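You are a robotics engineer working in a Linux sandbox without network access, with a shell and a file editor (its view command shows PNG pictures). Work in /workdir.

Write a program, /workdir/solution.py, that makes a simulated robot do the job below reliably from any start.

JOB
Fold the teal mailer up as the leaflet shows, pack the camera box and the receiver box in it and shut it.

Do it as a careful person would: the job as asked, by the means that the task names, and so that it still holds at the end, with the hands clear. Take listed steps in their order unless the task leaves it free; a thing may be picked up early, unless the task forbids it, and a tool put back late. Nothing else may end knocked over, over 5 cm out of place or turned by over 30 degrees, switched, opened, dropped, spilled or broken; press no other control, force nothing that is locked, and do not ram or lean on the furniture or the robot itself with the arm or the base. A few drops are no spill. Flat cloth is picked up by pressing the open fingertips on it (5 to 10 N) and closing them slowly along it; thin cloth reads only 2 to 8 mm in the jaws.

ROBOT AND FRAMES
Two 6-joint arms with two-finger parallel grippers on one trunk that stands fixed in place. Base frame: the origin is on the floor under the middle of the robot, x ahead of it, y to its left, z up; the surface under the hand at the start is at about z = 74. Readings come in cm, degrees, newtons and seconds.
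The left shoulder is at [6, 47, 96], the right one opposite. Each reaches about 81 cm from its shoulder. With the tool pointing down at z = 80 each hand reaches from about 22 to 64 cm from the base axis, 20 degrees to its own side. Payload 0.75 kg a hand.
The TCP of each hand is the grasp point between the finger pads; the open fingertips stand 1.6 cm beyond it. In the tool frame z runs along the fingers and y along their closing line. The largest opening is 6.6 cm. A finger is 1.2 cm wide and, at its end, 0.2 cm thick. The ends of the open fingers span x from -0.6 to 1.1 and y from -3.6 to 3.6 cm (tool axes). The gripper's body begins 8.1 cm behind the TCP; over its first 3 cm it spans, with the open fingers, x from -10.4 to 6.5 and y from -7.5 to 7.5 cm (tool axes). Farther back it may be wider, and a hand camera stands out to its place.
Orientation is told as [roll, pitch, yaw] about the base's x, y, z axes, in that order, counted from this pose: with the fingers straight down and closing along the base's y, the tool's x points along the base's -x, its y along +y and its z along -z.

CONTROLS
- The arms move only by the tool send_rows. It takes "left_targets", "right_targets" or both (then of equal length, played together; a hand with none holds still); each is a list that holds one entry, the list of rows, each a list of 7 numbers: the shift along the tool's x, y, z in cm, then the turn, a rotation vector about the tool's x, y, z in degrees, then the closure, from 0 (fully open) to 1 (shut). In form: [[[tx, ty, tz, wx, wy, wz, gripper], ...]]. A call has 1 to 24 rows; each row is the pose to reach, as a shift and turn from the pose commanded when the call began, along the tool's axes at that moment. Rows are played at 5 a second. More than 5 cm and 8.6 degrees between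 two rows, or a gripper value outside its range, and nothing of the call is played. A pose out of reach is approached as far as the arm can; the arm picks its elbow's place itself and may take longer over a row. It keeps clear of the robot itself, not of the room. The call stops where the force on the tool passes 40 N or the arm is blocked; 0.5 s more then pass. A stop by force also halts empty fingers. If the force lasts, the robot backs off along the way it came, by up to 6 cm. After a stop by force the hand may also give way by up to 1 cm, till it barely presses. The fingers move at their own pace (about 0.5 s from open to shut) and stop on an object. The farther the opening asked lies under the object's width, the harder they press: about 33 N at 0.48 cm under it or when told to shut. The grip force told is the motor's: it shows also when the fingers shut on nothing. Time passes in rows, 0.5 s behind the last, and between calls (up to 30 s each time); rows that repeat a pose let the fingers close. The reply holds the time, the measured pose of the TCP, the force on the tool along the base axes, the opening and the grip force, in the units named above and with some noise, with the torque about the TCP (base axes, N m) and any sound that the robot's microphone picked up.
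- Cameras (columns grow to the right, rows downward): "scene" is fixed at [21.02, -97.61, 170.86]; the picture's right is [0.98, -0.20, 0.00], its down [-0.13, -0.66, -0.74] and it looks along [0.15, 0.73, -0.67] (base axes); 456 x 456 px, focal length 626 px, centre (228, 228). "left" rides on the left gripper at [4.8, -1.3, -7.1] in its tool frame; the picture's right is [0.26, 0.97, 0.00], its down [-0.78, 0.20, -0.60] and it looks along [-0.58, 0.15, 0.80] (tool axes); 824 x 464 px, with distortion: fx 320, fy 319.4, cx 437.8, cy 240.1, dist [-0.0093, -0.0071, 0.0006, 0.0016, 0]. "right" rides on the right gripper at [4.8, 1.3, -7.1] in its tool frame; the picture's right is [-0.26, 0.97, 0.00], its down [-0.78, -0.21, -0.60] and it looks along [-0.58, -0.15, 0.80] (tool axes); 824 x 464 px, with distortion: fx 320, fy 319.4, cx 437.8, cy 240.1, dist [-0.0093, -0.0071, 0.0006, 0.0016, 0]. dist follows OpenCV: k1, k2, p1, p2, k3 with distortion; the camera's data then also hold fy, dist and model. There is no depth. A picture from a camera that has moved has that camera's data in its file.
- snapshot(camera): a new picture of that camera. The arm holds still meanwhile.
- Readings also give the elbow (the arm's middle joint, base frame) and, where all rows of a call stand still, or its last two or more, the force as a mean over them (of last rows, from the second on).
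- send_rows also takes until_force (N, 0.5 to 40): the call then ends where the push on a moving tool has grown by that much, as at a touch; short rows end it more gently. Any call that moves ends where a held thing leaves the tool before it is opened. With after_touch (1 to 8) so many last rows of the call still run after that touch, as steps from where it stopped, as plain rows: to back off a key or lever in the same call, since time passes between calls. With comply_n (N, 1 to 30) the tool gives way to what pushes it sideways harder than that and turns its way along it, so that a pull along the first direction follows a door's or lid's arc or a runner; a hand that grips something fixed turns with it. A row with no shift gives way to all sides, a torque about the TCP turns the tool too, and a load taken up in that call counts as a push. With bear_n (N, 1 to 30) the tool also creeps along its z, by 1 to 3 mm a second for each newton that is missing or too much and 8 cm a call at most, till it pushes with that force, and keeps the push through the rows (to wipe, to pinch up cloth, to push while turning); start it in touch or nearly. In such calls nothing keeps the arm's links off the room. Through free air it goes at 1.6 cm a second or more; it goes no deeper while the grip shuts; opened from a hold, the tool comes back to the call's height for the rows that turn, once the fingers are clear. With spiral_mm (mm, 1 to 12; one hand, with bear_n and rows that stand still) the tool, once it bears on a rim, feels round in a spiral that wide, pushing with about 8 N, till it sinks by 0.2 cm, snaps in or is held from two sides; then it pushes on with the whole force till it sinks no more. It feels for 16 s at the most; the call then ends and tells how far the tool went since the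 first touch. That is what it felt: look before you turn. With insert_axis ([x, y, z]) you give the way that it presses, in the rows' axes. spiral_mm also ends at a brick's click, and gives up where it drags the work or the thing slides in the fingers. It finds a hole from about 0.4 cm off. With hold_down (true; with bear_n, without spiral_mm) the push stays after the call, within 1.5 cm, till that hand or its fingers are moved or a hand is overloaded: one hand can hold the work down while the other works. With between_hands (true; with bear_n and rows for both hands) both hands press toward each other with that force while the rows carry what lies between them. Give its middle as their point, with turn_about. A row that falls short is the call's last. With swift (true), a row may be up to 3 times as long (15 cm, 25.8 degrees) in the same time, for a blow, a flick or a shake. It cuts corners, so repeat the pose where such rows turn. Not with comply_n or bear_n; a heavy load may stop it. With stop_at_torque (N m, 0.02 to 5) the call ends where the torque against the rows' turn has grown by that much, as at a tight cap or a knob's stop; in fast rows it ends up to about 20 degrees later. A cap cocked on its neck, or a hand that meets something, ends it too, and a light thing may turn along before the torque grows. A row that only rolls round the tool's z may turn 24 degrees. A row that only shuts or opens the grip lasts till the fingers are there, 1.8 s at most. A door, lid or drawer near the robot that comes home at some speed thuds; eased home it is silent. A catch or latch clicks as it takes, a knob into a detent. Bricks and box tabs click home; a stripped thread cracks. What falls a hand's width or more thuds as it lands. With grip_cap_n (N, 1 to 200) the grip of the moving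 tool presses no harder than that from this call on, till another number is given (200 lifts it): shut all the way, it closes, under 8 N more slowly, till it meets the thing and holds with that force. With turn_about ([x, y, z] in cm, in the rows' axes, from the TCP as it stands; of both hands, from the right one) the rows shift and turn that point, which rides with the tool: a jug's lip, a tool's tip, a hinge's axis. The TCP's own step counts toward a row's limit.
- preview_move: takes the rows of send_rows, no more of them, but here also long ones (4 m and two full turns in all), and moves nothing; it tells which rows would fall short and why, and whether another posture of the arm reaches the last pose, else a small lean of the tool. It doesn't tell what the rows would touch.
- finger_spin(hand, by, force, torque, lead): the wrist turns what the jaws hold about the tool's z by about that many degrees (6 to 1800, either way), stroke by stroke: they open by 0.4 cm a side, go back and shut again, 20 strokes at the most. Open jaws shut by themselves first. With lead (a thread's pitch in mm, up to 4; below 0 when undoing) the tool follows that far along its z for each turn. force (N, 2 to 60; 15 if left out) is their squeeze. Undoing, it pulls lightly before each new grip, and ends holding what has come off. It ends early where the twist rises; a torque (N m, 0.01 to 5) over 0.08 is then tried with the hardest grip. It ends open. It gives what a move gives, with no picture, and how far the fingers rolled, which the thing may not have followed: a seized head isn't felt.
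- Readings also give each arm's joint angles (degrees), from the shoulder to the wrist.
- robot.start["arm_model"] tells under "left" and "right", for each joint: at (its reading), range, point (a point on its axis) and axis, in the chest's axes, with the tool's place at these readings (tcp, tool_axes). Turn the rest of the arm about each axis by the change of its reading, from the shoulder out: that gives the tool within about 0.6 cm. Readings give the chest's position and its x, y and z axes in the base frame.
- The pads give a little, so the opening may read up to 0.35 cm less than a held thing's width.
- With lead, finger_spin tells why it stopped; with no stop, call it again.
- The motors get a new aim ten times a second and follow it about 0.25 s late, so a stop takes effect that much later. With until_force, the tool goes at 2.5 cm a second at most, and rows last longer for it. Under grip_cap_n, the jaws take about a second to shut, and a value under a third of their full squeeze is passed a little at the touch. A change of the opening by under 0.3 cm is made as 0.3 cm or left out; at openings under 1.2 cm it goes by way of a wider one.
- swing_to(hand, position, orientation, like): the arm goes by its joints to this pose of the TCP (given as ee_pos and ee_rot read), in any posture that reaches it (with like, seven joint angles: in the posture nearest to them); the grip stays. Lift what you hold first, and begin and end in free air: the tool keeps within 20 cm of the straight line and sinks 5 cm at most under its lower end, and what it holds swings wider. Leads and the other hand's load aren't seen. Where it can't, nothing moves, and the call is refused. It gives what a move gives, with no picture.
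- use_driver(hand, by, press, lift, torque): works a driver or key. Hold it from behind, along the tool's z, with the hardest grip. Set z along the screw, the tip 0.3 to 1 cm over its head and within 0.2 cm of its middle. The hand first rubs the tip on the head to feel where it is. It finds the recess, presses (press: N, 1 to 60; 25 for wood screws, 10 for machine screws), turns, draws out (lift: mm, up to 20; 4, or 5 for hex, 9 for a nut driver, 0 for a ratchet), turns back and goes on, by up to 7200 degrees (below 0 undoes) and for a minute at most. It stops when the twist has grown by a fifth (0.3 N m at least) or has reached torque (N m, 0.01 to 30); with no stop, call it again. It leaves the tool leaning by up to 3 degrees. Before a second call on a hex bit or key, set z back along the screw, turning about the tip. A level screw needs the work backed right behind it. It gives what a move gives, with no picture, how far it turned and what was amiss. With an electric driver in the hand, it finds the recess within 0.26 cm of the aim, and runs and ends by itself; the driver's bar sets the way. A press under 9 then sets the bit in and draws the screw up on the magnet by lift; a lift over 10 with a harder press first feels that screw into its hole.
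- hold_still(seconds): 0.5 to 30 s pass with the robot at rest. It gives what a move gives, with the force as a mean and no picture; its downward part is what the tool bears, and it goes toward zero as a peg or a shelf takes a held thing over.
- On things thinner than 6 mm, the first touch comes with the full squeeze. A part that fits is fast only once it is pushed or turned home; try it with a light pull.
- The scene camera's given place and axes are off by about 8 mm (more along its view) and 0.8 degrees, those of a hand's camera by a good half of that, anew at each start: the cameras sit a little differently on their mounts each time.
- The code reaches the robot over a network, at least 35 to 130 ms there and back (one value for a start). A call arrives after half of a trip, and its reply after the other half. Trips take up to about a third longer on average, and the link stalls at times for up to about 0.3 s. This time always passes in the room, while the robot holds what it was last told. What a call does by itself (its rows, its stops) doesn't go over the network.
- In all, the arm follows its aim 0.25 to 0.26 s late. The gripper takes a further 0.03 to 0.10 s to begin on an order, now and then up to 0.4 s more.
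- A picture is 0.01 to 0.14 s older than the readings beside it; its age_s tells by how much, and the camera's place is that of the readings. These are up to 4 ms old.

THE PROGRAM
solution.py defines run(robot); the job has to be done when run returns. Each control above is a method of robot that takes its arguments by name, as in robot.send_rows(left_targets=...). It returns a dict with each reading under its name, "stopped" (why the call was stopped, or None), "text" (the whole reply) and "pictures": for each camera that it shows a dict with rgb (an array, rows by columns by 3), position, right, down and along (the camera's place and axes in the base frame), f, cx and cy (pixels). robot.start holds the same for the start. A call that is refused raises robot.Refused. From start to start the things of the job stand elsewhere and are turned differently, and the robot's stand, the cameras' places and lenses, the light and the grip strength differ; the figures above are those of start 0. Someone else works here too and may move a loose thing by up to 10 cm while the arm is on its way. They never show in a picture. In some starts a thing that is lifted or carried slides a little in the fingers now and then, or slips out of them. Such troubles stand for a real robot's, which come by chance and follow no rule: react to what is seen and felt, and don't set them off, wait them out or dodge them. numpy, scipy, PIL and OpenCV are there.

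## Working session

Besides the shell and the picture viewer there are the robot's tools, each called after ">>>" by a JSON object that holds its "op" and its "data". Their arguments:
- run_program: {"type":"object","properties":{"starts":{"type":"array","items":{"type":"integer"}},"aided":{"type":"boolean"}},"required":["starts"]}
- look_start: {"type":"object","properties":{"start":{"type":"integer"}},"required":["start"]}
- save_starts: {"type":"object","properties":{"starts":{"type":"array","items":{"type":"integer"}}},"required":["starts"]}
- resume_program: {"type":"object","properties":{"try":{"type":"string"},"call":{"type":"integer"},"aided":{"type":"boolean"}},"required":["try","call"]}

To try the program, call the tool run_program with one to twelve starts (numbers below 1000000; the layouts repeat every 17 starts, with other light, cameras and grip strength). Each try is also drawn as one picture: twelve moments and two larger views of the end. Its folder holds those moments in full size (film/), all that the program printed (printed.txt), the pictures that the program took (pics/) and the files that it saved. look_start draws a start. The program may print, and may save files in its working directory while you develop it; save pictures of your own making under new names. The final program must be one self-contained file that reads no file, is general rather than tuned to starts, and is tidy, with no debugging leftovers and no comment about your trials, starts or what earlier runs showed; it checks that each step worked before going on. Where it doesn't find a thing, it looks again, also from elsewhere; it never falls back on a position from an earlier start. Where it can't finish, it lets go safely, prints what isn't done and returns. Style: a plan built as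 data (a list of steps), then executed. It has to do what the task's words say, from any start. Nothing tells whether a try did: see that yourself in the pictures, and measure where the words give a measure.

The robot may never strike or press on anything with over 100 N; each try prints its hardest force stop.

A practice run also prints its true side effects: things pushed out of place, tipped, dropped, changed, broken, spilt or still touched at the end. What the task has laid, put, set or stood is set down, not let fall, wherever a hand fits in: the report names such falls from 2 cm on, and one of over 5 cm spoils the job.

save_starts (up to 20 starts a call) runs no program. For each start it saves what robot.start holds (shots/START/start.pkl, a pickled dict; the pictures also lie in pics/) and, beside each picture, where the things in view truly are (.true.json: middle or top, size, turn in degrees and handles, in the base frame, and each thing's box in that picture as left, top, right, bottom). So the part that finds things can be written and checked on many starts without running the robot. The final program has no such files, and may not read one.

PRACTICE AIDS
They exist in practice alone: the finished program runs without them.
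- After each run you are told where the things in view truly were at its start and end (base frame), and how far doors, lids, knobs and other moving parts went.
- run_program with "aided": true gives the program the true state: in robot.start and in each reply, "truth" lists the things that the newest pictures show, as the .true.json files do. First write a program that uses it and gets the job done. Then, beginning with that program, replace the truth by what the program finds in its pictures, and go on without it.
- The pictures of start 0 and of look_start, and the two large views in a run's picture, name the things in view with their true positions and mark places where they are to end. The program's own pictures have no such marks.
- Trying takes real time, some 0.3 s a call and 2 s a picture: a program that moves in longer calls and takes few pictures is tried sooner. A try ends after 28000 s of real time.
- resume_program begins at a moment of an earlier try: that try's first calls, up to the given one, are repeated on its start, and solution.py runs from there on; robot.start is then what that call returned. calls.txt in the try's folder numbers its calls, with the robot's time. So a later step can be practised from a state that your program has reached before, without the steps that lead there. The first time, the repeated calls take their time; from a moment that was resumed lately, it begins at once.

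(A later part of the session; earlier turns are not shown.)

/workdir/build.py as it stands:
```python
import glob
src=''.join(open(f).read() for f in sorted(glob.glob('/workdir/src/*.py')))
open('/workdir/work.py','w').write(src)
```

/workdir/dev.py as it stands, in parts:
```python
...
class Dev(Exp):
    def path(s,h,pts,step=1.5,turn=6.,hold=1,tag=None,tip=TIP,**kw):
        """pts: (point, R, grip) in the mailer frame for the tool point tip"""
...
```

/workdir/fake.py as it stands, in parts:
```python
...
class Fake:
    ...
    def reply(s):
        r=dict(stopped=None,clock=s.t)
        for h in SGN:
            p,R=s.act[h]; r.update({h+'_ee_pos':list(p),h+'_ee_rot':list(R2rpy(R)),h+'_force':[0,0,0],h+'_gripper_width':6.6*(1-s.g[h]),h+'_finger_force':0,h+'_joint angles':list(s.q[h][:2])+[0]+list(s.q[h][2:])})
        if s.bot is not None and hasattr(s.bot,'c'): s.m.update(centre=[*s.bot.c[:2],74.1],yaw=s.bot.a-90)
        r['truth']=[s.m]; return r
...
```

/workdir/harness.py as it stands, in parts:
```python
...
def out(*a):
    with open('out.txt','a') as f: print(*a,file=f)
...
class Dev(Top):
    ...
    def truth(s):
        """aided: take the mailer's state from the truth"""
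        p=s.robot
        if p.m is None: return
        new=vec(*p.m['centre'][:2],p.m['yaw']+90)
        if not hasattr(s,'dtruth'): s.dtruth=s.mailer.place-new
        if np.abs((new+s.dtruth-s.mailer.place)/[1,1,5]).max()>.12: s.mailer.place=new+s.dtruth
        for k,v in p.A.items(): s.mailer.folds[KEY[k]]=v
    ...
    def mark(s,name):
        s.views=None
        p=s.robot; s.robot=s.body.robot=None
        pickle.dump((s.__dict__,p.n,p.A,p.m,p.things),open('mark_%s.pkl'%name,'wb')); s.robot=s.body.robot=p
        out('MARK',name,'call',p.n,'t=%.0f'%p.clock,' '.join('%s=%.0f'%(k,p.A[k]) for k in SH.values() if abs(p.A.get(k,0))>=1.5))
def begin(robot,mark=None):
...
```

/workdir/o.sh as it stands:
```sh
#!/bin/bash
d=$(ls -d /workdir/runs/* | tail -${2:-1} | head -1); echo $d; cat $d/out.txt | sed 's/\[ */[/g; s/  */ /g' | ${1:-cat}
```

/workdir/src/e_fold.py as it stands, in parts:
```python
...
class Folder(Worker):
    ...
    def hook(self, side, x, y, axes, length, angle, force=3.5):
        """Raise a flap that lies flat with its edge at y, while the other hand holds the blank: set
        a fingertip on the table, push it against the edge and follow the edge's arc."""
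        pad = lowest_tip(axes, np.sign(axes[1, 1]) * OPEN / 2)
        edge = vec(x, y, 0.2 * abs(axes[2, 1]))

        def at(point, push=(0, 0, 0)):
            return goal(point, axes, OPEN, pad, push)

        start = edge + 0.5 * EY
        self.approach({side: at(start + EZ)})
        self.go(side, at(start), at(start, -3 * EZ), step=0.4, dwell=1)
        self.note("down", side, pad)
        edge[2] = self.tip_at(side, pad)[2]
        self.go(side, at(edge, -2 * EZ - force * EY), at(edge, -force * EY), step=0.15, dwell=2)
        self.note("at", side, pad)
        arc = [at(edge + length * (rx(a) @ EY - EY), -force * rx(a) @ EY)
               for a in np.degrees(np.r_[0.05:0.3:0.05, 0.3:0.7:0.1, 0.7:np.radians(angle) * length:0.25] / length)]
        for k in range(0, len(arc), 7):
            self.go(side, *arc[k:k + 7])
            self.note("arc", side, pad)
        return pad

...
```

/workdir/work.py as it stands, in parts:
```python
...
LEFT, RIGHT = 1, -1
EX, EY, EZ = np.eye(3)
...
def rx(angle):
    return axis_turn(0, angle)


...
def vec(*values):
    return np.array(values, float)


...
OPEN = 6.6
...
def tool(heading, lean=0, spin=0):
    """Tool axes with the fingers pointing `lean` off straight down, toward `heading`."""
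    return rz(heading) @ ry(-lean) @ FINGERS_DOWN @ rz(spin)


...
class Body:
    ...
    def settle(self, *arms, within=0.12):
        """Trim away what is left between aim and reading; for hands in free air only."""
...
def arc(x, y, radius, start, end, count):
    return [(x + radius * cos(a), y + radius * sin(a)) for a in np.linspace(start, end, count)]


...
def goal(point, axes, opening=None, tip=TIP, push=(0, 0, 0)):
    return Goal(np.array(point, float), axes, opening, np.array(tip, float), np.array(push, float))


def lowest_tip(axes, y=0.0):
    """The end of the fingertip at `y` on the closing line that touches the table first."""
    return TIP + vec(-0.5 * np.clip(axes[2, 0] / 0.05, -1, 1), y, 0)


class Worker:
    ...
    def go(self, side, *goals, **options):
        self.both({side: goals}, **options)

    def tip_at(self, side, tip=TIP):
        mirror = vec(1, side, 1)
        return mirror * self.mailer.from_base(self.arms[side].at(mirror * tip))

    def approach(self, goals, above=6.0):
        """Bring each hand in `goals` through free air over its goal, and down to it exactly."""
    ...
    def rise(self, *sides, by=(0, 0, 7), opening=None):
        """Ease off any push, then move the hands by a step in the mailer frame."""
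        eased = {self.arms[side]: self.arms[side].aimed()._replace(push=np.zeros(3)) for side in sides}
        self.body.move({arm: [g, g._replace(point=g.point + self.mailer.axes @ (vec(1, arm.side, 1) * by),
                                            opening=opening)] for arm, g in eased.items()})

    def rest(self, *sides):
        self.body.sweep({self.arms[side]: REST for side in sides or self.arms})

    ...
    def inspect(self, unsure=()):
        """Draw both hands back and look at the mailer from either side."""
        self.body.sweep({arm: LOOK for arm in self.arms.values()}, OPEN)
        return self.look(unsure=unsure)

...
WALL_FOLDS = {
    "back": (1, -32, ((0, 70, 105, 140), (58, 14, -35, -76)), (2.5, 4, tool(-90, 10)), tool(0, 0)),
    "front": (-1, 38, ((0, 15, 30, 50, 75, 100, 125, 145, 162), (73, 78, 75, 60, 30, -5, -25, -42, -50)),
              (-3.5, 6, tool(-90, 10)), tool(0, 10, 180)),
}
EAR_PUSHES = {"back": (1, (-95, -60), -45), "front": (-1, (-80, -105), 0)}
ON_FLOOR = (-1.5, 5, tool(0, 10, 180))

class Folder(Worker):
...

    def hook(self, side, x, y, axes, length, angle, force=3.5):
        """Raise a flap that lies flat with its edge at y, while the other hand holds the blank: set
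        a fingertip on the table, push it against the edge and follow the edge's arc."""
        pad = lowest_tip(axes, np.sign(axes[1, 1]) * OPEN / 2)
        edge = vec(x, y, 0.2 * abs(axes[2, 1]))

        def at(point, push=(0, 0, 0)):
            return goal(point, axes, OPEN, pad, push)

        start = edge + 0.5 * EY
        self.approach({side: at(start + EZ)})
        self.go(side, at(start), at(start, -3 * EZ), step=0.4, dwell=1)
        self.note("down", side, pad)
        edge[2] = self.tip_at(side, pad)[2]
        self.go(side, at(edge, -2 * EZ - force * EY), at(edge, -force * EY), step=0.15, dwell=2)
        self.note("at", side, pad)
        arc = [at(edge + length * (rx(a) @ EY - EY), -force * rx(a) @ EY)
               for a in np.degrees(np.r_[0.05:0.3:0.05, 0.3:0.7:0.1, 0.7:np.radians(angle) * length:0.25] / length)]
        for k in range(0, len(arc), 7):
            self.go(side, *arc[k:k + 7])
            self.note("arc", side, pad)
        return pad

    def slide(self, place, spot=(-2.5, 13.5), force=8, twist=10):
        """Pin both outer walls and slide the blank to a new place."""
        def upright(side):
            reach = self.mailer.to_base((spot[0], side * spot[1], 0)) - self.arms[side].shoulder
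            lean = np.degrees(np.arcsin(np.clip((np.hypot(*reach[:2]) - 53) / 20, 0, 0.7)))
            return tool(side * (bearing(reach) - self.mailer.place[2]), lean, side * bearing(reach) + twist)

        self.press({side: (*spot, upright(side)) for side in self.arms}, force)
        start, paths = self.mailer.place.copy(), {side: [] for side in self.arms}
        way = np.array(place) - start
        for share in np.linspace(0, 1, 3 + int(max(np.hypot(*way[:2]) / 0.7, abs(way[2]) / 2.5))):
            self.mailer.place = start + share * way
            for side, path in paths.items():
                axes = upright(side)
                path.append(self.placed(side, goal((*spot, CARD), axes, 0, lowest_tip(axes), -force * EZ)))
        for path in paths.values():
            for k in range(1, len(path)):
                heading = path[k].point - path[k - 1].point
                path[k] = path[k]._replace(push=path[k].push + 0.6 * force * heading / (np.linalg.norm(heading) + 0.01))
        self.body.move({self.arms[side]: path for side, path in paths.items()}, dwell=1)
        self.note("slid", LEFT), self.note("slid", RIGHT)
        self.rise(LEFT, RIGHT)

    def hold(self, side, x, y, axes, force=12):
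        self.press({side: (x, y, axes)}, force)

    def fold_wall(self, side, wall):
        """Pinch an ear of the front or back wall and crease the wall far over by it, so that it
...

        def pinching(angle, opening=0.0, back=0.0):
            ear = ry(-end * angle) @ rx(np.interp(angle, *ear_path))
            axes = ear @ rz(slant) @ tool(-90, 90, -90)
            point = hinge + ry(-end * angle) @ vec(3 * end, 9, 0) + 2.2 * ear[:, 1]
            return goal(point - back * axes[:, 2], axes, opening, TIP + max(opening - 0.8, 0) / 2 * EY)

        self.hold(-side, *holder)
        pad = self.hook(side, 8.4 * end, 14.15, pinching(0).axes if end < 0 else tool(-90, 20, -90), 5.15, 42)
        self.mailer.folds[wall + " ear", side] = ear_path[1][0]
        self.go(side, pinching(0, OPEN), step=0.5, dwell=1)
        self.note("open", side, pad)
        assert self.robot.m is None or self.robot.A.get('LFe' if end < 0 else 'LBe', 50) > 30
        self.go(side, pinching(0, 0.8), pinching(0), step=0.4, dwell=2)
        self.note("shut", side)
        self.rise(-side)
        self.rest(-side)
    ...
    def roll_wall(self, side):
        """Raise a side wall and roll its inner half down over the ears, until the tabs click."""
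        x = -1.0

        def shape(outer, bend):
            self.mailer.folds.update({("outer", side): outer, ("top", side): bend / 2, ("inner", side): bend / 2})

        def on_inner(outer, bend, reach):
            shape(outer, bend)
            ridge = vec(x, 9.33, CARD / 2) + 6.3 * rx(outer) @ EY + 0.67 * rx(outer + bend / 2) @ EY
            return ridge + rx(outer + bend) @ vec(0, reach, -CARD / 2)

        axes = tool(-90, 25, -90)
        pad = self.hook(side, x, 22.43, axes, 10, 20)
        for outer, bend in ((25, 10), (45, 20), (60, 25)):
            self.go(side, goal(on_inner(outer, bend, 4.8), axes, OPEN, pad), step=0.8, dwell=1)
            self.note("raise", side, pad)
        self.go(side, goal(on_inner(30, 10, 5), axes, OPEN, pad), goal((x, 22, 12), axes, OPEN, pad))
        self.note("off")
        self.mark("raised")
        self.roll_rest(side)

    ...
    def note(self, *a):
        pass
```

```bash
cd /workdir
python3 - <<'E'
s=open('src/e_fold.py').read()
a=s.index("    def hook("); b=s.index("    def slide(")
s=s[:a]+'''    def hook(self, side, x, y, length, angle, force=5.5):
        """Raise a flap that lies flat with its edge at y, while the other hand holds the blank: set
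        a fingertip on the table, push it against the edge and follow the edge's arc."""
        pad = lowest_tip(HOOK, -OPEN / 2 * np.sign(-HOOK[1, 1]))
        edge = vec(x, y, 0.05)

        def at(point, push=(0, 0, 0)):
            return goal(point, HOOK, OPEN, pad, push)

        start = edge + 0.6 * EY
        self.approach({side: at(start + EZ)})
        self.go(side, at(start), at(start, -3 * EZ), step=0.4, dwell=1)
        edge[2] = self.tip_at(side, pad)[2]
        self.go(side, at(edge, -2 * EZ - force * EY), at(edge, -force * EY), step=0.15, dwell=2)
        self.note("at", side, pad)
        self.go(side, *[at(edge + length * (rx(a) @ EY - EY), -force * (1 - 0.6 * a / angle) * rx(a) @ EY)
                        for a in np.arange(angle, 0, -17 / length)[::-1]])
        self.note("arc", side, pad)
        return pad

'''+s[b:]
s=s.replace("ON_FLOOR = (","HOOK = tool(-90, 10, -90)\nON_FLOOR = (")
s=s.replace("pad = self.hook(side, 8.4 * end, 14.15, pinching(0).axes if end < 0 else tool(-90, 20, -90), 5.15, 42)","pad = self.hook(side, 8.4 * end, 14.15, 5.15, 42)")
s=s.replace("(2.5, 4, tool(-90, 10))","(8.4, 5, tool(-90, 15, -90))").replace("(-3.5, 6, tool(-90, 10))","(-8.4, 5, tool(-90, 15, -90))")
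s=s.replace("""        axes = tool(-90, 25, -90)
        pad = self.hook(side, x, 22.43, axes, 10, 20)""","""        axes = tool(-90, 25, -90)
        pad = self.hook(side, x, 22.43, 10, 20)""")
s=s.replace("pad = lowest_tip(HOOK, -OPEN / 2 * np.sign(-HOOK[1, 1]))","pad = lowest_tip(HOOK, np.sign(HOOK[1, 1]) * OPEN / 2)")
open('src/e_fold.py','w').write(s)
E
cat > solution.py <<'E'
import sys; sys.path.insert(0,'/workdir')
from harness import *
@guarded
def run(robot):
    j=begin(robot,'031_start6:slid')
    j.inspect()
    j.fold_wall(LEFT,'back')
    j.inspect({'back':range(60,110,5),('back ear',1):range(-40,40,5),('back ear',-1):range(-40,40,5)}); j.mark('B')
    j.slide((41,0,0),twist=55); j.inspect({'back':range(60,110,5)})
    j.fold_wall(LEFT,'front')
    j.inspect({'front':range(60,110,5),('front ear',1):range(-30,40,5),('front ear',-1):range(-30,40,5)}); j.mark('F')
E
python3 build.py; python3 sim.py; python3 -c "
from work import *
print(HOOK.round(2))"
```

```text
fold_wall:837 run:7 {l mount-Lid: 1.1, l mount-T: 0.4, l finger-LBe: 0.4, r finger-Lid: 0.1, r cam-Rw: 0.9}
fold_wall:841 run:7 {l rail-Lid: -0.0, l finger-LBe: 0.4, l wrist-Lw: 0.0, l rail-Lw: -0.1, l finger-Lw: -0.1, l mount-Lw: 1.1}
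press:746 slide:776 run:9 {l mount-Lid: 1.1}
fold_wall:826 run:10 {l finger-LFe: 0.4, l table: 1.3}
fold_wall:832 run:10 {l cam-Lw: 0.8}
fold_wall:837 run:10 {l finger-LFe: 0.4}
fold_wall:841 run:10 {l table: 1.3}
calls 57 rows 590
[[-1.    0.    0.  ]
 [-0.    0.98 -0.17]
 [-0.   -0.17 -0.98]]
```

>>> {"op": "resume_program", "data": {"try": "031_start6", "call": 54, "aided": true}}

```text
start 6: the program ran to its end; ended at 113 s after 18 calls; force stops 0; side effects: parcel back is still touched; picture: runs/062_start6/film.png
truly, at the start (base frame, cm): teal mailer middle [33.6, 1.6, 74.1], turned -104.0 degrees; camera box middle [30.4, 32.8, 75.0], turned 107.0 degrees; teal mailer inside top [34.0, 1.5, 74.3], turned -104.0 degrees; receiver box middle [32.2, -37.0, 74.9], turned 0.0 degrees; teal mailer right wall top middle [29.7, -13.9, 74.1], turned to 0.0 degrees (shut 90.0, open 0.0); teal mailer right outer wall middle [30.5, -10.5, 74.1], turned to -0.0 degrees (shut 90.0, open 0.0); teal mailer right inner wall middle [28.8, -17.2, 74.1], turned to 0.0 degrees (shut 90.0, open 0.0); teal mailer right back ear middle [39.2, -11.7, 74.1], turned to 0.0 degrees (shut 90.0, open 0.0); teal mailer right front ear middle [22.4, -7.4, 74.1], turned to -0.0 degrees (shut 90.0, open 0.0); teal mailer left outer wall middle [36.7, 13.7, 74.1], turned to -0.0 degrees (shut 90.0, open 0.0); teal mailer left front ear middle [28.0, 14.9, 74.1], turned to -0.0 degrees (shut 90.0, open 0.0); teal mailer left wall top middle [37.5, 17.1, 74.1], turned to 0.0 degrees (shut 90.0, open 0.0); teal mailer right lid wing middle [48.0, -12.9, 74.1], turned to 0.0 degrees (shut 90.0, open 0.0); teal mailer back wall middle [42.1, -0.6, 74.1], turned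 to -0.0 degrees (shut 90.0, open 0.0); teal mailer left inner wall middle [38.4, 20.4, 74.1], turned to 0.0 degrees (shut 90.0, open 0.0); teal mailer front wall middle [25.1, 3.8, 74.1], turned to 0.0 degrees (shut 90.0, open 0.0)
truly, at the end (base frame, cm): teal mailer middle [31.3, -0.1, 74.2], turned -93.0 degrees; camera box middle [30.4, 32.8, 75.0], turned 107.0 degrees; teal mailer inside top [31.7, -0.1, 74.3], turned -93.0 degrees; receiver box middle [32.2, -37.0, 74.9], turned 0.0 degrees; teal mailer left back ear middle [40.6, 10.9, 74.2], turned to 0.0 degrees (shut 90.0, open 0.0); teal mailer back wall middle [40.1, -0.6, 74.1], turned to 0.0 degrees (shut 90.0, open 0.0); teal mailer right back ear middle [39.4, -12.0, 74.2], turned to 0.1 degrees (shut 90.0, open 0.0); teal mailer left lid wing middle [49.3, 9.5, 74.2], turned to 0.0 degrees (shut 90.0, open 0.0); teal mailer right lid wing middle [48.2, -11.5, 74.2], turned to 0.1 degrees (shut 90.0, open 0.0); teal mailer lid middle [48.7, -1.0, 74.1], turned to 0.0 degrees (shut 90.0, open 0.0); teal mailer left outer wall middle [32.0, 12.4, 74.2], turned to 0.0 degrees (shut 90.0, open 0.0); teal mailer right outer wall middle [30.7, -12.6, 74.2], turned to 0.0 degrees (shut 90.0, open 0.0); teal mailer left wall top middle [32.2, 15.9, 74.2], turned to 0.6 degrees (shut 90.0, open 0.0); teal mailer right wall top middle [30.5, -16.1, 74.2], turned to 0.5 degrees (shut 90.0, open 0.0); teal mailer left inner wall middle [32.4, 19.3, 74.2], turned to -0.0 degrees (shut 90.0, open 0.0); teal mailer right inner wall middle [30.3, -19.5, 74.2], turned to -0.0 degrees (shut 90.0, open 0.0)
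truly, parts that move: teal mailer right wall top turns from 90 (shut) to 0 (open) degrees: 0 at the start, 0 to 0.5 on the way, 0.5 at the end; teal mailer right outer wall turns from 90 (shut) to 0 (open) degrees: -0 at the start, -0 to -0 on the way, 0 at the end; teal mailer right inner wall turns from 90 (shut) to 0 (open) degrees: 0 at the start, 0 to 0 on the way, -0 at the end; teal mailer right back ear turns from 90 (shut) to 0 (open) degrees: 0 at the start, 0 to 0.1 on the way, 0.1 at the end; teal mailer right front ear turns from 90 (shut) to 0 (open) degrees: -0 at the start, -0 to 0.1 on the way, 0.1 at the end; teal mailer left outer wall turns from 90 (shut) to 0 (open) degrees: -0 at the start, -0 to -0 on the way, 0 at the end; teal mailer left front ear turns from 90 (shut) to 0 (open) degrees: -0 at the start, -0 to 0.1 on the way, 0.1 at the end; teal mailer left wall top turns from 90 (shut) to 0 (open) degrees: 0 at the start, 0 to 0.6 on the way, 0.6 at the end
```

```bash
cd /workdir && ./o.sh
```

```text
/workdir/runs/062_start6
58 look [30.8 -0.2 -3.2] d [-0.5 -0.1 -0.2] n 338 0.2s
70 at l tip[8.3 14.1 0.2] e[-0.2 -0.1 0.1] F[-5 10 1] w6.61/0 
71 arc l tip[7.8 12.6 3.2] e[-0.6 -0.2 -0.3] F[2 0 -5] w6.58/0 
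72 open l tip[8.5 10.6 1.7] e[-0.1 0.1 -0.1] F[-8 5 3] w6.58/0 
EXC AssertionError() [('run', 7), ('fold_wall', 812)]
```

```bash
cd /workdir && cat > solution.py <<'E'
import sys; sys.path.insert(0,'/workdir')
from harness import *
def trial(j,side,x,y,axes,length,force,fade,top,chunk,key):
    pad = lowest_tip(axes, np.sign(axes[1, 1]) * OPEN / 2)
    edge = vec(x, y, 0.05)
    at=lambda p,push=(0,0,0): goal(p,axes,OPEN,pad,push)
    start = edge + 0.6 * EY
    j.go(side,at(start+EZ),dwell=1); j.body.settle(j.arms[side])
    j.go(side, at(start), at(start, -3 * EZ), step=0.4, dwell=1)
    z=edge[2] = j.tip_at(side, pad)[2]
    j.go(side, at(edge, -2 * EZ - force * EY), at(edge, -force * EY), step=0.15, dwell=2)
    p1=j.tip_at(side,pad)
    arc=[at(edge + length * (rx(a) @ EY - EY), -force * (1 - fade * a / 42) * rx(a) @ EY) for a in np.arange(42, 0, -17 / length)[::-1] if a<top]
    r=[]
    for k in range(0,len(arc),chunk):
        j.go(side,*arc[k:k+chunk]); p=j.tip_at(side,pad); r.append('%s %s'%(np.round(p,2),j.robot.A.get(key)))
    out('F',force,fade,'z0 %.2f'%z,np.round(p1,2),' | '.join(r))
    j.go(side,at(edge+vec(0,1.2,1.2)))
    j.truth()
@guarded
def run(robot):
    j=begin(robot,'031_start6:slid')
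    j.inspect(); j.truth()
    j.hold(RIGHT,8.4,5,tool(-90,15,-90))
    axes=HOOK
    j.approach({LEFT:goal((8.4,14.75,1.05),axes,OPEN,lowest_tip(axes,np.sign(axes[1,1])*OPEN/2))})
    for fade in (.6,0):
        for top in (10,13,16,16):
            trial(j,LEFT,8.4,14.15,axes,5.15,5.5,fade,top,20,'LBe')
    trial(j,LEFT,8.4,14.15,axes,5.15,5.5,0,45,2,'LBe')
E
python3 sim.py
```

```text
calls 57 rows 225
```

>>> {"op": "resume_program", "data": {"try": "031_start6", "call": 54, "aided": true}}

```text
start 6: the program ran to its end; ended at 186 s after 82 calls; force stops 0; side effects: parcel back is still touched; picture: runs/063_start6/film.png
truly, at the start (base frame, cm): teal mailer middle [33.6, 1.6, 74.1], turned -104.0 degrees; camera box middle [30.4, 32.8, 75.0], turned 107.0 degrees; teal mailer inside top [34.0, 1.5, 74.3], turned -104.0 degrees; receiver box middle [32.2, -37.0, 74.9], turned 0.0 degrees; teal mailer right wall top middle [29.7, -13.9, 74.1], turned to 0.0 degrees (shut 90.0, open 0.0); teal mailer right outer wall middle [30.5, -10.5, 74.1], turned to -0.0 degrees (shut 90.0, open 0.0); teal mailer right inner wall middle [28.8, -17.2, 74.1], turned to 0.0 degrees (shut 90.0, open 0.0); teal mailer right back ear middle [39.2, -11.7, 74.1], turned to 0.0 degrees (shut 90.0, open 0.0); teal mailer right front ear middle [22.4, -7.4, 74.1], turned to -0.0 degrees (shut 90.0, open 0.0); teal mailer left outer wall middle [36.7, 13.7, 74.1], turned to -0.0 degrees (shut 90.0, open 0.0); teal mailer left front ear middle [28.0, 14.9, 74.1], turned to -0.0 degrees (shut 90.0, open 0.0); teal mailer left wall top middle [37.5, 17.1, 74.1], turned to 0.0 degrees (shut 90.0, open 0.0); teal mailer right lid wing middle [48.0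, -12.9, 74.1], turned to 0.0 degrees (shut 90.0, open 0.0); teal mailer back wall middle [42.1, -0.6, 74.1], turned to -0.0 degrees (shut 90.0, open 0.0); teal mailer left inner wall middle [38.4, 20.4, 74.1], turned to 0.0 degrees (shut 90.0, open 0.0); teal mailer front wall middle [25.1, 3.8, 74.1], turned to 0.0 degrees (shut 90.0, open 0.0)
truly, at the end (base frame, cm): teal mailer middle [31.4, -0.1, 74.2], turned -93.0 degrees; camera box middle [30.4, 32.8, 75.0], turned 107.0 degrees; teal mailer inside top [31.8, -0.1, 74.3], turned -93.0 degrees; receiver box middle [32.2, -37.0, 74.9], turned 0.0 degrees; teal mailer left back ear middle [40.7, 10.9, 74.2], turned to 0.0 degrees (shut 90.0, open 0.0); teal mailer back wall middle [40.2, -0.6, 74.1], turned to 0.0 degrees (shut 90.0, open 0.0); teal mailer right back ear middle [39.4, -12.0, 74.2], turned to 0.1 degrees (shut 90.0, open 0.0); teal mailer left outer wall middle [32.1, 12.4, 74.2], turned to -0.0 degrees (shut 90.0, open 0.0); teal mailer left wall top middle [32.3, 15.9, 74.2], turned to 0.5 degrees (shut 90.0, open 0.0); teal mailer left lid wing middle [49.4, 9.4, 74.2], turned to 0.1 degrees (shut 90.0, open 0.0); teal mailer right lid wing middle [48.2, -11.6, 74.2], turned to 0.2 degrees (shut 90.0, open 0.0); teal mailer lid middle [48.8, -1.1, 74.1], turned to 0.0 degrees (shut 90.0, open 0.0); teal mailer left inner wall middle [32.5, 19.3, 74.2], turned to -0.0 degrees (shut 90.0, open 0.0); teal mailer right outer wall middle [30.7, -12.5, 74.2], turned to 0.0 degrees (shut 90.0, open 0.0); teal mailer right wall top middle [30.5, -16.0, 74.2], turned to 0.5 degrees (shut 90.0, open 0.0); teal mailer right inner wall middle [30.3, -19.4, 74.2], turned to -0.0 degrees (shut 90.0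, open 0.0)
truly, parts that move: teal mailer right wall top turns from 90 (shut) to 0 (open) degrees: 0 at the start, 0 to 0.5 on the way, 0.5 at the end; teal mailer right outer wall turns from 90 (shut) to 0 (open) degrees: -0 at the start, -0 to -0 on the way, 0 at the end; teal mailer right inner wall turns from 90 (shut) to 0 (open) degrees: 0 at the start, 0 to 0 on the way, -0 at the end; teal mailer right back ear turns from 90 (shut) to 0 (open) degrees: 0 at the start, 0 to 0.1 on the way, 0.1 at the end; teal mailer right front ear turns from 90 (shut) to 0 (open) degrees: -0 at the start, -0 to 0.1 on the way, 0.1 at the end; teal mailer left outer wall turns from 90 (shut) to 0 (open) degrees: -0 at the start, -0 to -0 on the way, -0 at the end; teal mailer left front ear turns from 90 (shut) to 0 (open) degrees: -0 at the start, -0 to 0.1 on the way, 0.1 at the end; teal mailer left wall top turns from 90 (shut) to 0 (open) degrees: 0 at the start, 0 to 0.6 on the way, 0.5 at the end
```

```bash
cd /workdir && ./o.sh
```

```text
/workdir/runs/063_start6
58 look [30.8 -0.2 -3.2] d [-0.5 -0.1 -0.2] n 338 0.2s
F 5.5 0.6 z0 0.13 [8.24 14.06 0.13] [8.24 14.07 0.68] 5.8
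F 5.5 0.6 z0 0.09 [8.23 14.05 0.12] [8.23 14. 1.07] 10.4
F 5.5 0.6 z0 0.13 [8.16 14.05 0.17] [8.24 13.97 1.27] 12.5
F 5.5 0.6 z0 0.10 [8.18 14.04 0.13] [8.2 13.98 1.19] 11.5
F 5.5 0 z0 0.12 [8.1 14.07 0.13] [8.16 14.06 0.63] 5.5
F 5.5 0 z0 0.10 [8.33 14.05 0.2 ] [8.32 14.01 0.95] 9.2
F 5.5 0 z0 0.10 [8.18 14.05 0.15] [8.15 13.98 1.28] 12.8
F 5.5 0 z0 0.12 [8.03 14.05 0.09] [8.05 14.03 1.07] 10.2
F 5.5 0 z0 0.12 [8.39 14.07 0.13] [8.42 14.07 0.24] 1.0 | [8.42 14.03 0.87] 8.0 | [8.42 13.92 1.52] 15.5 | [7.19 12.48 1.92] 0.0 | [7.19 12.39 2.47] 0.0 | [7.34 12.21 2.86] 0.0 | [7.49 12.05 3.15] 0.0
```

```bash
cd /workdir && cat > solution.py <<'E'
import sys; sys.path.insert(0,'/workdir')
from harness import *
def trial(j,side,x,y,lean,dlean,spin,length,force,key):
    A=lambda a: tool(-90,lean+dlean*a,spin)
    axes=A(0)
    pad = lowest_tip(axes, np.sign(axes[1, 1]) * OPEN / 2)
    edge = vec(x, y, 0.05)
    at=lambda p,push=(0,0,0),a=0: goal(p,A(a),OPEN,pad,push)
    start = edge + 0.6 * EY
    j.go(side,at(start+EZ),dwell=1); j.body.settle(j.arms[side])
    j.go(side, at(start), at(start, -3 * EZ), step=0.4, dwell=1)
    z=edge[2] = j.tip_at(side, pad)[2]
    j.go(side, at(edge, -2 * EZ - force * EY), at(edge, -force * EY), step=0.15, dwell=2)
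    out('lean',lean,dlean,spin,'F',force,'z0 %.2f'%z,np.round(j.tip_at(side,pad),2))
    ok=True
    for AA in ((3,6,9,12),(14,16),(18,),(20,),(22,),(24,),(27,30),(33,36,39)):
        j.go(side,*[at(edge + length * (rx(a) @ EY - EY), -force * rx(a) @ EY,a) for a in AA])
        p=j.tip_at(side,pad); ang=j.robot.A.get(key,0); F=vec(1,side,1)*(j.mailer.axes.T@j.body.reply[j.arms[side].name+'_force'])
        rel=rx(-ang)@(p-vec(x,9,.15))
        out('   ',ang,'r %.2f h %.2f x %.2f'%(rel[1],rel[2],rel[0]),F.round())
        if j.robot.m and ang<3: ok=False; break
    j.go(side,at(p+vec(0,2,1)),at(edge+vec(0,1.2,1.2)))
    j.truth()
    return ok and j.robot.m
@guarded
def run(robot):
    j=begin(robot,'031_start6:slid')
    j.inspect(); j.truth()
    for side,key,T in ((LEFT,'LBe',[(10,0,-90,5.5),(10,0,-90,8),(10,0,-90,11),(10,-1,-90,5.5)]),(RIGHT,'RBe',[(10,0,-90,3),(10,0,-90,5.5),(10,-1,-90,5.5),(10,0,-90,9)])):
        j.hold(-side,8.4,5,tool(-90,15,-90))
        axes=HOOK
        j.approach({side:goal((8.4,14.75,1.05),axes,OPEN,lowest_tip(axes,np.sign(axes[1,1])*OPEN/2))})
        for l,dl,sp,F in T:
            if trial(j,side,8.4,14.15,l,dl,sp,5.15,F,key): break
        j.rise(LEFT,RIGHT); j.rest()
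E
python3 sim.py
```

```text
trial:17 run:34 {hands: 1.2, l lim1: 4.3, l far: 58.5}
trial:22 run:34 {hands: 0.8}
calls 111 rows 400
```

```bash
cd /workdir && sed -i 's/lean+dlean\*a,spin/lean+dlean*min(a,17),spin/' solution.py && python3 sim.py
```

```text
trial:17 run:34 {hands: 1.9}
calls 111 rows 392
```

>>> {"op": "resume_program", "data": {"try": "031_start6", "call": 54, "aided": true}}

```text
start 6: the program ran to its end; ended at 169 s after 63 calls; force stops 0; side effects: none; picture: runs/064_start6/film.png
truly, at the start (base frame, cm): teal mailer middle [33.6, 1.6, 74.1], turned -104.0 degrees; camera box middle [30.4, 32.8, 75.0], turned 107.0 degrees; teal mailer inside top [34.0, 1.5, 74.3], turned -104.0 degrees; receiver box middle [32.2, -37.0, 74.9], turned 0.0 degrees; teal mailer right wall top middle [29.7, -13.9, 74.1], turned to 0.0 degrees (shut 90.0, open 0.0); teal mailer right outer wall middle [30.5, -10.5, 74.1], turned to -0.0 degrees (shut 90.0, open 0.0); teal mailer right inner wall middle [28.8, -17.2, 74.1], turned to 0.0 degrees (shut 90.0, open 0.0); teal mailer right back ear middle [39.2, -11.7, 74.1], turned to 0.0 degrees (shut 90.0, open 0.0); teal mailer right front ear middle [22.4, -7.4, 74.1], turned to -0.0 degrees (shut 90.0, open 0.0); teal mailer left outer wall middle [36.7, 13.7, 74.1], turned to -0.0 degrees (shut 90.0, open 0.0); teal mailer left front ear middle [28.0, 14.9, 74.1], turned to -0.0 degrees (shut 90.0, open 0.0); teal mailer left wall top middle [37.5, 17.1, 74.1], turned to 0.0 degrees (shut 90.0, open 0.0); teal mailer right lid wing middle [48.0, -12.9, 74.1], turned to 0.0 degrees (shut 90.0, open 0.0); teal mailer back wall middle [42.1, -0.6, 74.1], turned to -0.0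 degrees (shut 90.0, open 0.0); teal mailer left inner wall middle [38.4, 20.4, 74.1], turned to 0.0 degrees (shut 90.0, open 0.0); teal mailer front wall middle [25.1, 3.8, 74.1], turned to 0.0 degrees (shut 90.0, open 0.0)
truly, at the end (base frame, cm): teal mailer middle [31.3, 0.0, 74.1], turned -93.0 degrees; camera box middle [30.4, 32.8, 75.0], turned 107.0 degrees; teal mailer inside top [31.7, -0.1, 74.3], turned -93.0 degrees; receiver box middle [32.2, -37.0, 74.9], turned 0.0 degrees; teal mailer right inner wall middle [30.3, -19.4, 74.2], turned to -0.0 degrees (shut 90.0, open 0.0); teal mailer left inner wall middle [32.4, 19.3, 74.2], turned to -0.0 degrees (shut 90.0, open 0.0); teal mailer right wall top middle [30.5, -16.0, 74.2], turned to 0.5 degrees (shut 90.0, open 0.0); teal mailer left wall top middle [32.2, 15.9, 74.2], turned to 0.5 degrees (shut 90.0, open 0.0); teal mailer left front ear middle [23.3, 11.9, 74.2], turned to 0.1 degrees (shut 90.0, open 0.0); teal mailer left outer wall middle [32.0, 12.4, 74.2], turned to 0.0 degrees (shut 90.0, open 0.0); teal mailer right outer wall middle [30.7, -12.5, 74.2], turned to 0.0 degrees (shut 90.0, open 0.0); teal mailer right front ear middle [22.1, -11.1, 74.2], turned to 0.1 degrees (shut 90.0, open 0.0); teal mailer right back ear middle [39.4, -11.9, 74.6], turned to 9.9 degrees (shut 90.0, open 0.0); teal mailer left back ear middle [40.6, 11.0, 74.4], turned to 5.7 degrees (shut 90.0, open 0.0)
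truly, parts that move: teal mailer right wall top turns from 90 (shut) to 0 (open) degrees: 0 at the start, 0 to 0.5 on the way, 0.5 at the end; teal mailer right outer wall turns from 90 (shut) to 0 (open) degrees: -0 at the start, -0 to -0 on the way, 0 at the end; teal mailer right inner wall turns from 90 (shut) to 0 (open) degrees: 0 at the start, 0 to 0 on the way, -0 at the end; teal mailer right back ear turns from 90 (shut) to 0 (open) degrees: 0 at the start, 0 to 31.4 on the way, 9.9 at the end; teal mailer right front ear turns from 90 (shut) to 0 (open) degrees: -0 at the start, -0 to 0.1 on the way, 0.1 at the end; teal mailer left outer wall turns from 90 (shut) to 0 (open) degrees: -0 at the start, -0 to -0 on the way, 0 at the end; teal mailer left front ear turns from 90 (shut) to 0 (open) degrees: -0 at the start, -0 to 0.1 on the way, 0.1 at the end; teal mailer left wall top turns from 90 (shut) to 0 (open) degrees: 0 at the start, 0 to 0.6 on the way, 0.5 at the end
```

```bash
cd /workdir && ./o.sh
```

```text
/workdir/runs/064_start6
58 look [30.8 -0.2 -3.2] d [-0.5 -0.1 -0.2] n 338 0.2s
lean 10 0 -90 F 5.5 z0 0.13 [8.29 14.07 0.15]
 9.1 r 5.10 h 0.02 x -0.10 [4. 2. -5.]
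 11.8 r 5.10 h 0.01 x -0.12 [2. 3. -5.]
 13.2 r 5.10 h 0.02 x -0.13 [3. 4. -6.]
 16.8 r 5.12 h 0.03 x -0.11 [-0. 5. -4.]
 17.2 r 5.11 h 0.03 x -0.12 [2. 4. -5.]
 17.6 r 5.09 h 0.04 x -0.12 [3. 3. -6.]
 22.4 r 5.14 h 0.05 x -0.09 [2. 4. -4.]
 5.6 r 3.42 h 2.55 x -1.16 [1. -1. -5.]
lean 10 0 -90 F 3 z0 0.00 [8.1 14.16 0.01]
 7.5 r 5.15 h -0.12 x -0.29 [2. 1. -6.]
 11.0 r 5.15 h -0.10 x -0.31 [1. 1. -6.]
 12.4 r 5.17 h -0.06 x -0.31 [0. 1. -6.]
 0.0 r 4.51 h 1.43 x -0.52 [1. -2. -5.]
lean 10 0 -90 F 5.5 z0 -0.01 [8.03 14.13 0. ]
 7.3 r 5.11 h -0.11 x -0.34 [2. 2. -6.]
 9.9 r 5.12 h -0.10 x -0.33 [2. 3. -5.]
 13.0 r 5.12 h -0.09 x -0.38 [1. 6. -4.]
 15.5 r 5.14 h -0.09 x -0.33 [2. 3. -6.]
 17.3 r 5.14 h -0.08 x -0.32 [1. 4. -5.]
 18.6 r 5.13 h -0.11 x -0.34 [1. 3. -5.]
 23.9 r 5.12 h -0.09 x -0.36 [2. 4. -6.]
 31.4 r 5.14 h -0.06 x -0.33 [-1. 6. -2.]
```

```bash
cd /workdir
python3 - <<'E'
s=open('src/e_fold.py').read()
s=s.replace("angle, force=5.5):","angle, force=9):")
s=s.replace("-force * (1 - 0.6 * a / angle) * rx(a) @ EY)","-force * rx(a) @ EY)")
s=s.replace('''        self.note("arc", side, pad)
        return pad
''','''        self.note("arc", side, pad)
        end = edge + length * (rx(angle) @ EY - EY)
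        self.go(side, at(end), at(vec(x, y + 1, end[2])))
        self.note("let go", side, pad)
''')
s=s.replace('''        pad = self.hook(side, 8.4 * end, 14.15, 5.15, 42)
        self.mailer.folds[wall + " ear", side] = ear_path[1][0]
        self.go(side, pinching(0, OPEN), step=0.5, dwell=1)
        self.note("open", side, pad)
''','''        self.hook(side, 8.4 * end, 14.15, 5.15, 45)
        jaws = pinching(0, OPEN)
        pad = lowest_tip(jaws.axes, OPEN / 2)
        self.go(side, goal((8.8 * end, 15.3, 1.5), jaws.axes, OPEN, pad), goal((8.8 * end, 15.3, 0.35), jaws.axes, OPEN, pad), dwell=1)
        self.note("low", side, pad)
        self.go(side, goal((8.8 * end, 11.7, 0.35), jaws.axes, OPEN, pad), step=0.5)
        self.note("in", side, pad)
        self.mailer.folds[wall + " ear", side] = ear_path[1][0]
        self.go(side, jaws, step=0.5, dwell=1)
        self.note("open", side, pad)
''')
open('src/e_fold.py','w').write(s)
E
cat > solution.py <<'E'
import sys; sys.path.insert(0,'/workdir')
from harness import *
@guarded
def run(robot):
    j=begin(robot,'031_start6:slid')
    j.inspect()
    j.fold_wall(LEFT,'back')
    j.inspect({'back':range(60,110,5),('back ear',1):range(-40,40,5),('back ear',-1):range(-40,40,5)}); j.mark('B')
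    j.slide((41,0,0),twist=55); j.inspect({'back':range(60,110,5)})
    j.fold_wall(LEFT,'front')
    j.inspect({'front':range(60,110,5),('front ear',1):range(-30,40,5),('front ear',-1):range(-30,40,5)}); j.mark('F')
E
python3 build.py; python3 sim.py
```

```text
fold_wall:845 run:7 {l mount-Lid: 1.1, l mount-T: 0.4, l finger-LBe: 0.4, r finger-Lid: 0.1, r cam-Rw: 0.9}
fold_wall:849 run:7 {l rail-Lid: -0.0, l finger-LBe: 0.4, l wrist-Lw: 0.0, l rail-Lw: -0.1, l finger-Lw: -0.1, l mount-Lw: 1.1}
press:746 slide:778 run:9 {l mount-Lid: 1.1}
fold_wall:813 run:10 {l jump: 24.4}
fold_wall:834 run:10 {l finger-LFe: 0.4, l table: 1.3}
fold_wall:840 run:10 {l cam-Lw: 0.8}
fold_wall:845 run:10 {l finger-LFe: 0.4}
fold_wall:849 run:10 {l table: 1.3}
calls 63 rows 631
```

>>> {"op": "resume_program", "data": {"try": "031_start6", "call": 54, "aided": true}}

```text
start 6: the program ran to its end; ended at 288 s after 101 calls; force stops 0; side effects: none; picture: runs/065_start6/film.png
truly, at the start (base frame, cm): teal mailer middle [33.6, 1.6, 74.1], turned -104.0 degrees; camera box middle [30.4, 32.8, 75.0], turned 107.0 degrees; teal mailer inside top [34.0, 1.5, 74.3], turned -104.0 degrees; receiver box middle [32.2, -37.0, 74.9], turned 0.0 degrees; teal mailer right wall top middle [29.7, -13.9, 74.1], turned to 0.0 degrees (shut 90.0, open 0.0); teal mailer right outer wall middle [30.5, -10.5, 74.1], turned to -0.0 degrees (shut 90.0, open 0.0); teal mailer right inner wall middle [28.8, -17.2, 74.1], turned to 0.0 degrees (shut 90.0, open 0.0); teal mailer right back ear middle [39.2, -11.7, 74.1], turned to 0.0 degrees (shut 90.0, open 0.0); teal mailer right front ear middle [22.4, -7.4, 74.1], turned to -0.0 degrees (shut 90.0, open 0.0); teal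 mailer left outer wall middle [36.7, 13.7, 74.1], turned to -0.0 degrees (shut 90.0, open 0.0); teal mailer left front ear middle [28.0, 14.9, 74.1], turned to -0.0 degrees (shut 90.0, open 0.0); teal mailer left wall top middle [37.5, 17.1, 74.1], turned to 0.0 degrees (shut 90.0, open 0.0); teal mailer right lid wing middle [48.0, -12.9, 74.1], turned to 0.0 degrees (shut 90.0, open 0.0); teal mailer back wall middle [42.1, -0.6, 74.1], turned to -0.0 degrees (shut 90.0, open 0.0); teal mailer left inner wall middle [38.4, 20.4, 74.1], turned to 0.0 degrees (shut 90.0, open 0.0); teal mailer front wall middle [25.1, 3.8, 74.1], turned to 0.0 degrees (shut 90.0, open 0.0)
truly, at the end (base frame, cm): teal mailer middle [37.4, -1.5, 74.1], turned -102.0 degrees; camera box middle [30.4, 32.8, 75.0], turned 107.0 degrees; teal mailer inside top [37.8, -1.5, 74.3], turned -102.0 degrees; receiver box middle [32.2, -37.0, 74.9], turned 0.0 degrees; teal mailer right lid wing middle [42.7, -13.4, 85.8], turned to -1.0 degrees (shut 90.0, open 0.0); teal mailer tuck flap middle [46.4, -3.4, 93.9], turned to -0.0 degrees (shut 90.0, open 0.0); teal mailer left lid wing middle [47.2, 7.2, 85.8], turned to 0.0 degrees (shut 90.0, open 0.0); teal mailer right front ear middle [28.7, -11.3, 77.1], turned to -6.2 degrees (shut 90.0, open 0.0); teal mailer left front ear middle [34.0, 11.1, 77.1], turned to 0.8 degrees (shut 90.0, open 0.0); teal mailer lid middle [44.9, -3.1, 85.8], turned to -0.2 degrees (shut 90.0, open 0.0); teal mailer right back ear middle [41.5, -14.1, 77.0], turned to -12.1 degrees (shut 90.0, open 0.0); teal mailer right inner wall middle [33.3, -20.4, 74.2], turned to -0.4 degrees (shut 90.0, open 0.0); teal mailer right wall top middle [34.0, -17.1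, 74.2], turned to -0.3 degrees (shut 90.0, open 0.0); teal mailer right outer wall middle [34.7, -13.7, 74.2], turned to 0.4 degrees (shut 90.0, open 0.0); teal mailer left inner wall middle [41.6, 17.5, 74.4], turned to 1.3 degrees (shut 90.0, open 0.0); teal mailer left wall top middle [40.9, 14.2, 74.2], turned to 1.2 degrees (shut 90.0, open 0.0)
truly, parts that move: teal mailer right wall top turns from 90 (shut) to 0 (open) degrees: 0 at the start, -0.3 to 0.5 on the way, -0.3 at the end; teal mailer right outer wall turns from 90 (shut) to 0 (open) degrees: -0 at the start, -0.6 to 0.7 on the way, 0.4 at the end; teal mailer right inner wall turns from 90 (shut) to 0 (open) degrees: 0 at the start, -0.4 to 0 on the way, -0.4 at the end; teal mailer right back ear turns from 90 (shut) to 0 (open) degrees: 0 at the start, -27.8 to 0.1 on the way, -12.1 at the end; teal mailer right front ear turns from 90 (shut) to 0 (open) degrees: -0 at the start, -17.9 to 0.4 on the way, -6.2 at the end; teal mailer left outer wall turns from 90 (shut) to 0 (open) degrees: -0 at the start, -0.1 to 1.9 on the way, 0.7 at the end; teal mailer left front ear turns from 90 (shut) to 0 (open) degrees: -0 at the start, -41.9 to 72.4 on the way, 0.8 at the end; teal mailer left wall top turns from 90 (shut) to 0 (open) degrees: 0 at the start, 0 to 1.3 on the way, 1.2 at the end
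```

```bash
cd /workdir && ./o.sh
```

```text
/workdir/runs/065_start6
58 look [30.8 -0.2 -3.2] d [-0.5 -0.1 -0.2] n 338 0.2s
69 at l tip[7.9 14. 0.2] e[-0.5 -0.2 0.1] F[-7 16 3] w6.61/1 LBe=1
70 arc l tip[7.9 13.1 3.2] e[-0.4 0.5 -0.6] F[0 7 0] w6.61/1 LBe=35 M=(31.3,-0.2,74.2,-3.0,0)
71 let go l tip[8.3 15.2 3.5] e[-0.1 0.1 -0.3] F[6 -6 -4] w6.58/0 LBe=13
72 low l tip[8.7 15.5 0.3] e[-0.1 0.2 -0.1] F[-8 5 4] w6.58/0 
73 in l tip[8.9 12.4 0.3] e[0.1 0.6 -0. ] F[-7 7 4] w6.61/1 LBe=23
74 open l tip[9.1 10.9 1.4] e[0.1 0.5 -0.2] F[-9 7 2] w6.58/1 LBe=44
75 shut l tip[8.4 10. 2. ] e[-0.2 -0.2 -0.1] F[11 -10 0] w0.21/28 LBe=57
80 up l tip[5. 9.8 3.8] e[0. 0.1 0. ] F[1 0 -3] w0.17/28 Lt=0 B=134 F=1 LBe=-69 M=(31.3,0.2,74.2,-4.0,0)
87 over 145 r tip[2.1 5.1 3. ] e[-0. 0.1 -0. ] F[1 -1 2] w0.00/22 RBe=-6 B=140 LBe=-74 M=(30.6,0.2,74.2,-5.0,0)
88 over 155 r tip[2. 5.1 2.6] e[0.3 0.1 0.3] F[4 0 10] w0.00/22 RBe=-14 B=144 M=(30.6,0.2,74.1,-5.0,0)
89 over 160 r tip[1.9 5. 2.4] e[0.4 0. 0.5] F[3 0 14] w0.00/22 RBe=-22 B=147
94 back l tip[6.1 11.4 3. ] e[-0. 0.2 -0.2] F[6 -1 -5] w0.17/28 RBe=-12 Lo=1 LFe=1 Lt=1 B=77 Li=1 F=0 LBe=-36 M=(37.8,-2.0,74.2,34.0,1)
95 off l tip[6.5 17.1 6.5] e[-0.3 -0. -0.3] F[6 -2 -5] w2.48/0 LBe=-29 M=(38.0,-2.0,74.2,33.0,0)
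99 look [37.5 -2.1 32.3] d [-0.5 -0.1 -0.7] n 322 B=76/77 LBe=-31/-29 RBe=-13/-12 0.6s
MARK B call 99 t=0 LBe=-29 RBe=-12 B=77
106 slid l tip[-2.8 13.4 0.4] e[-0.3 -0.1 0.1] F[-9 3 15] w0.00/21 Lo=0 LBe=-25 M=(40.6,-0.1,74.1,7.0,0)
106 slid r tip[-2.9 13.5 0.2] e[-0.4 0. -0.1] F[7 -1 5] w0.00/22 
111 look [40. -0.2 7.1] d [-0.6 -0.2 0.1] n 416 B=76/77 LBe=-25/-25 RBe=-12/-12 0.3s
123 at l tip[-8.7 14. 0.2] e[-0.3 -0.2 0.1] F[-2 14 1] w6.61/1 Rw=-1 Lid=-1 M=(40.6,0.0,74.2,7.0,0)
124 arc l tip[-8.8 12.7 3.2] e[-0.5 0. -0.6] F[1 1 -5] w6.61/1 LFe=42
125 let go l tip[-8.6 15.2 3.8] e[-0.2 0.1 -0. ] F[4 -7 -4] w6.58/0 LFe=18
126 low l tip[-8.8 15.5 0.3] e[-0. 0.1 -0.1] F[-1 5 5] w6.58/0 
127 in l tip[-8.4 12.1 0.3] e[0.4 0.4 -0.1] F[-1 9 5] w6.61/0 LFe=34
128 open l tip[-8.9 10.3 1.6] e[0.2 0.4 -0.3] F[1 1 -6] w6.58/0 LFe=60
129 shut l tip[-8.7 9.4 2.1] e[-0. -0.2 -0.2] F[1 -9 -2] w0.17/28 LFe=71 M=(40.5,0.0,74.2,7.0,0)
134 up l tip[-4.1 10.9 3.3] e[0.3 0.1 0.2] F[-3 2 1] w0.17/28 LFe=-25 B=78 F=128 LBe=-22 Lid=0 M=(42.8,1.7,74.3,19.0,2)
142 over 145 r tip[-1.9 5.7 2.7] e[0.2 0.7 -0.3] F[-6 5 2] w0.00/22 RFe=-2 LFe=-35 F=136 M=(42.7,1.5,74.2,18.0,1)
143 over 155 r tip[-1.6 5.5 1.8] e[0.1 0.5 -0.5] F[-5 6 2] w0.00/22 RFe=-8 LFe=-40 F=141 M=(43.0,1.3,74.2,19.0,0)
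144 over 160 r tip[-1.5 5.4 1.6] e[-0. 0.4 -0.4] F[-5 5 2] w0.00/22 RFe=-15 LFe=-42 F=144
150 back l tip[-5.3 11.2 3.1] e[0. 0.1 -0.1] F[-2 1 -2] w0.17/28 Ro=-1 RFe=-6 Lo=2 LFe=4 B=80 F=81 LBe=-24 M=(37.4,-1.4,74.6,-12.0,2)
151 off l tip[-4.1 16.1 7.6] e[-0.1 -0. -0.3] F[4 -4 -6] w2.48/0 Lo=1 LFe=1 M=(37.4,-1.5,74.1,-12.0,0)
155 look [36.9 -1.6 -12.6] d [-0.5 -0.1 -0.6] n 354 F=69/81 B=80/80 LFe=16/1 LBe=-24/-24 RFe=-10/-6 RBe=-12/-12 0.5s
MARK F call 155 t=0 RFe=-6 LBe=-24 RBe=-12 F=81 B=80
```

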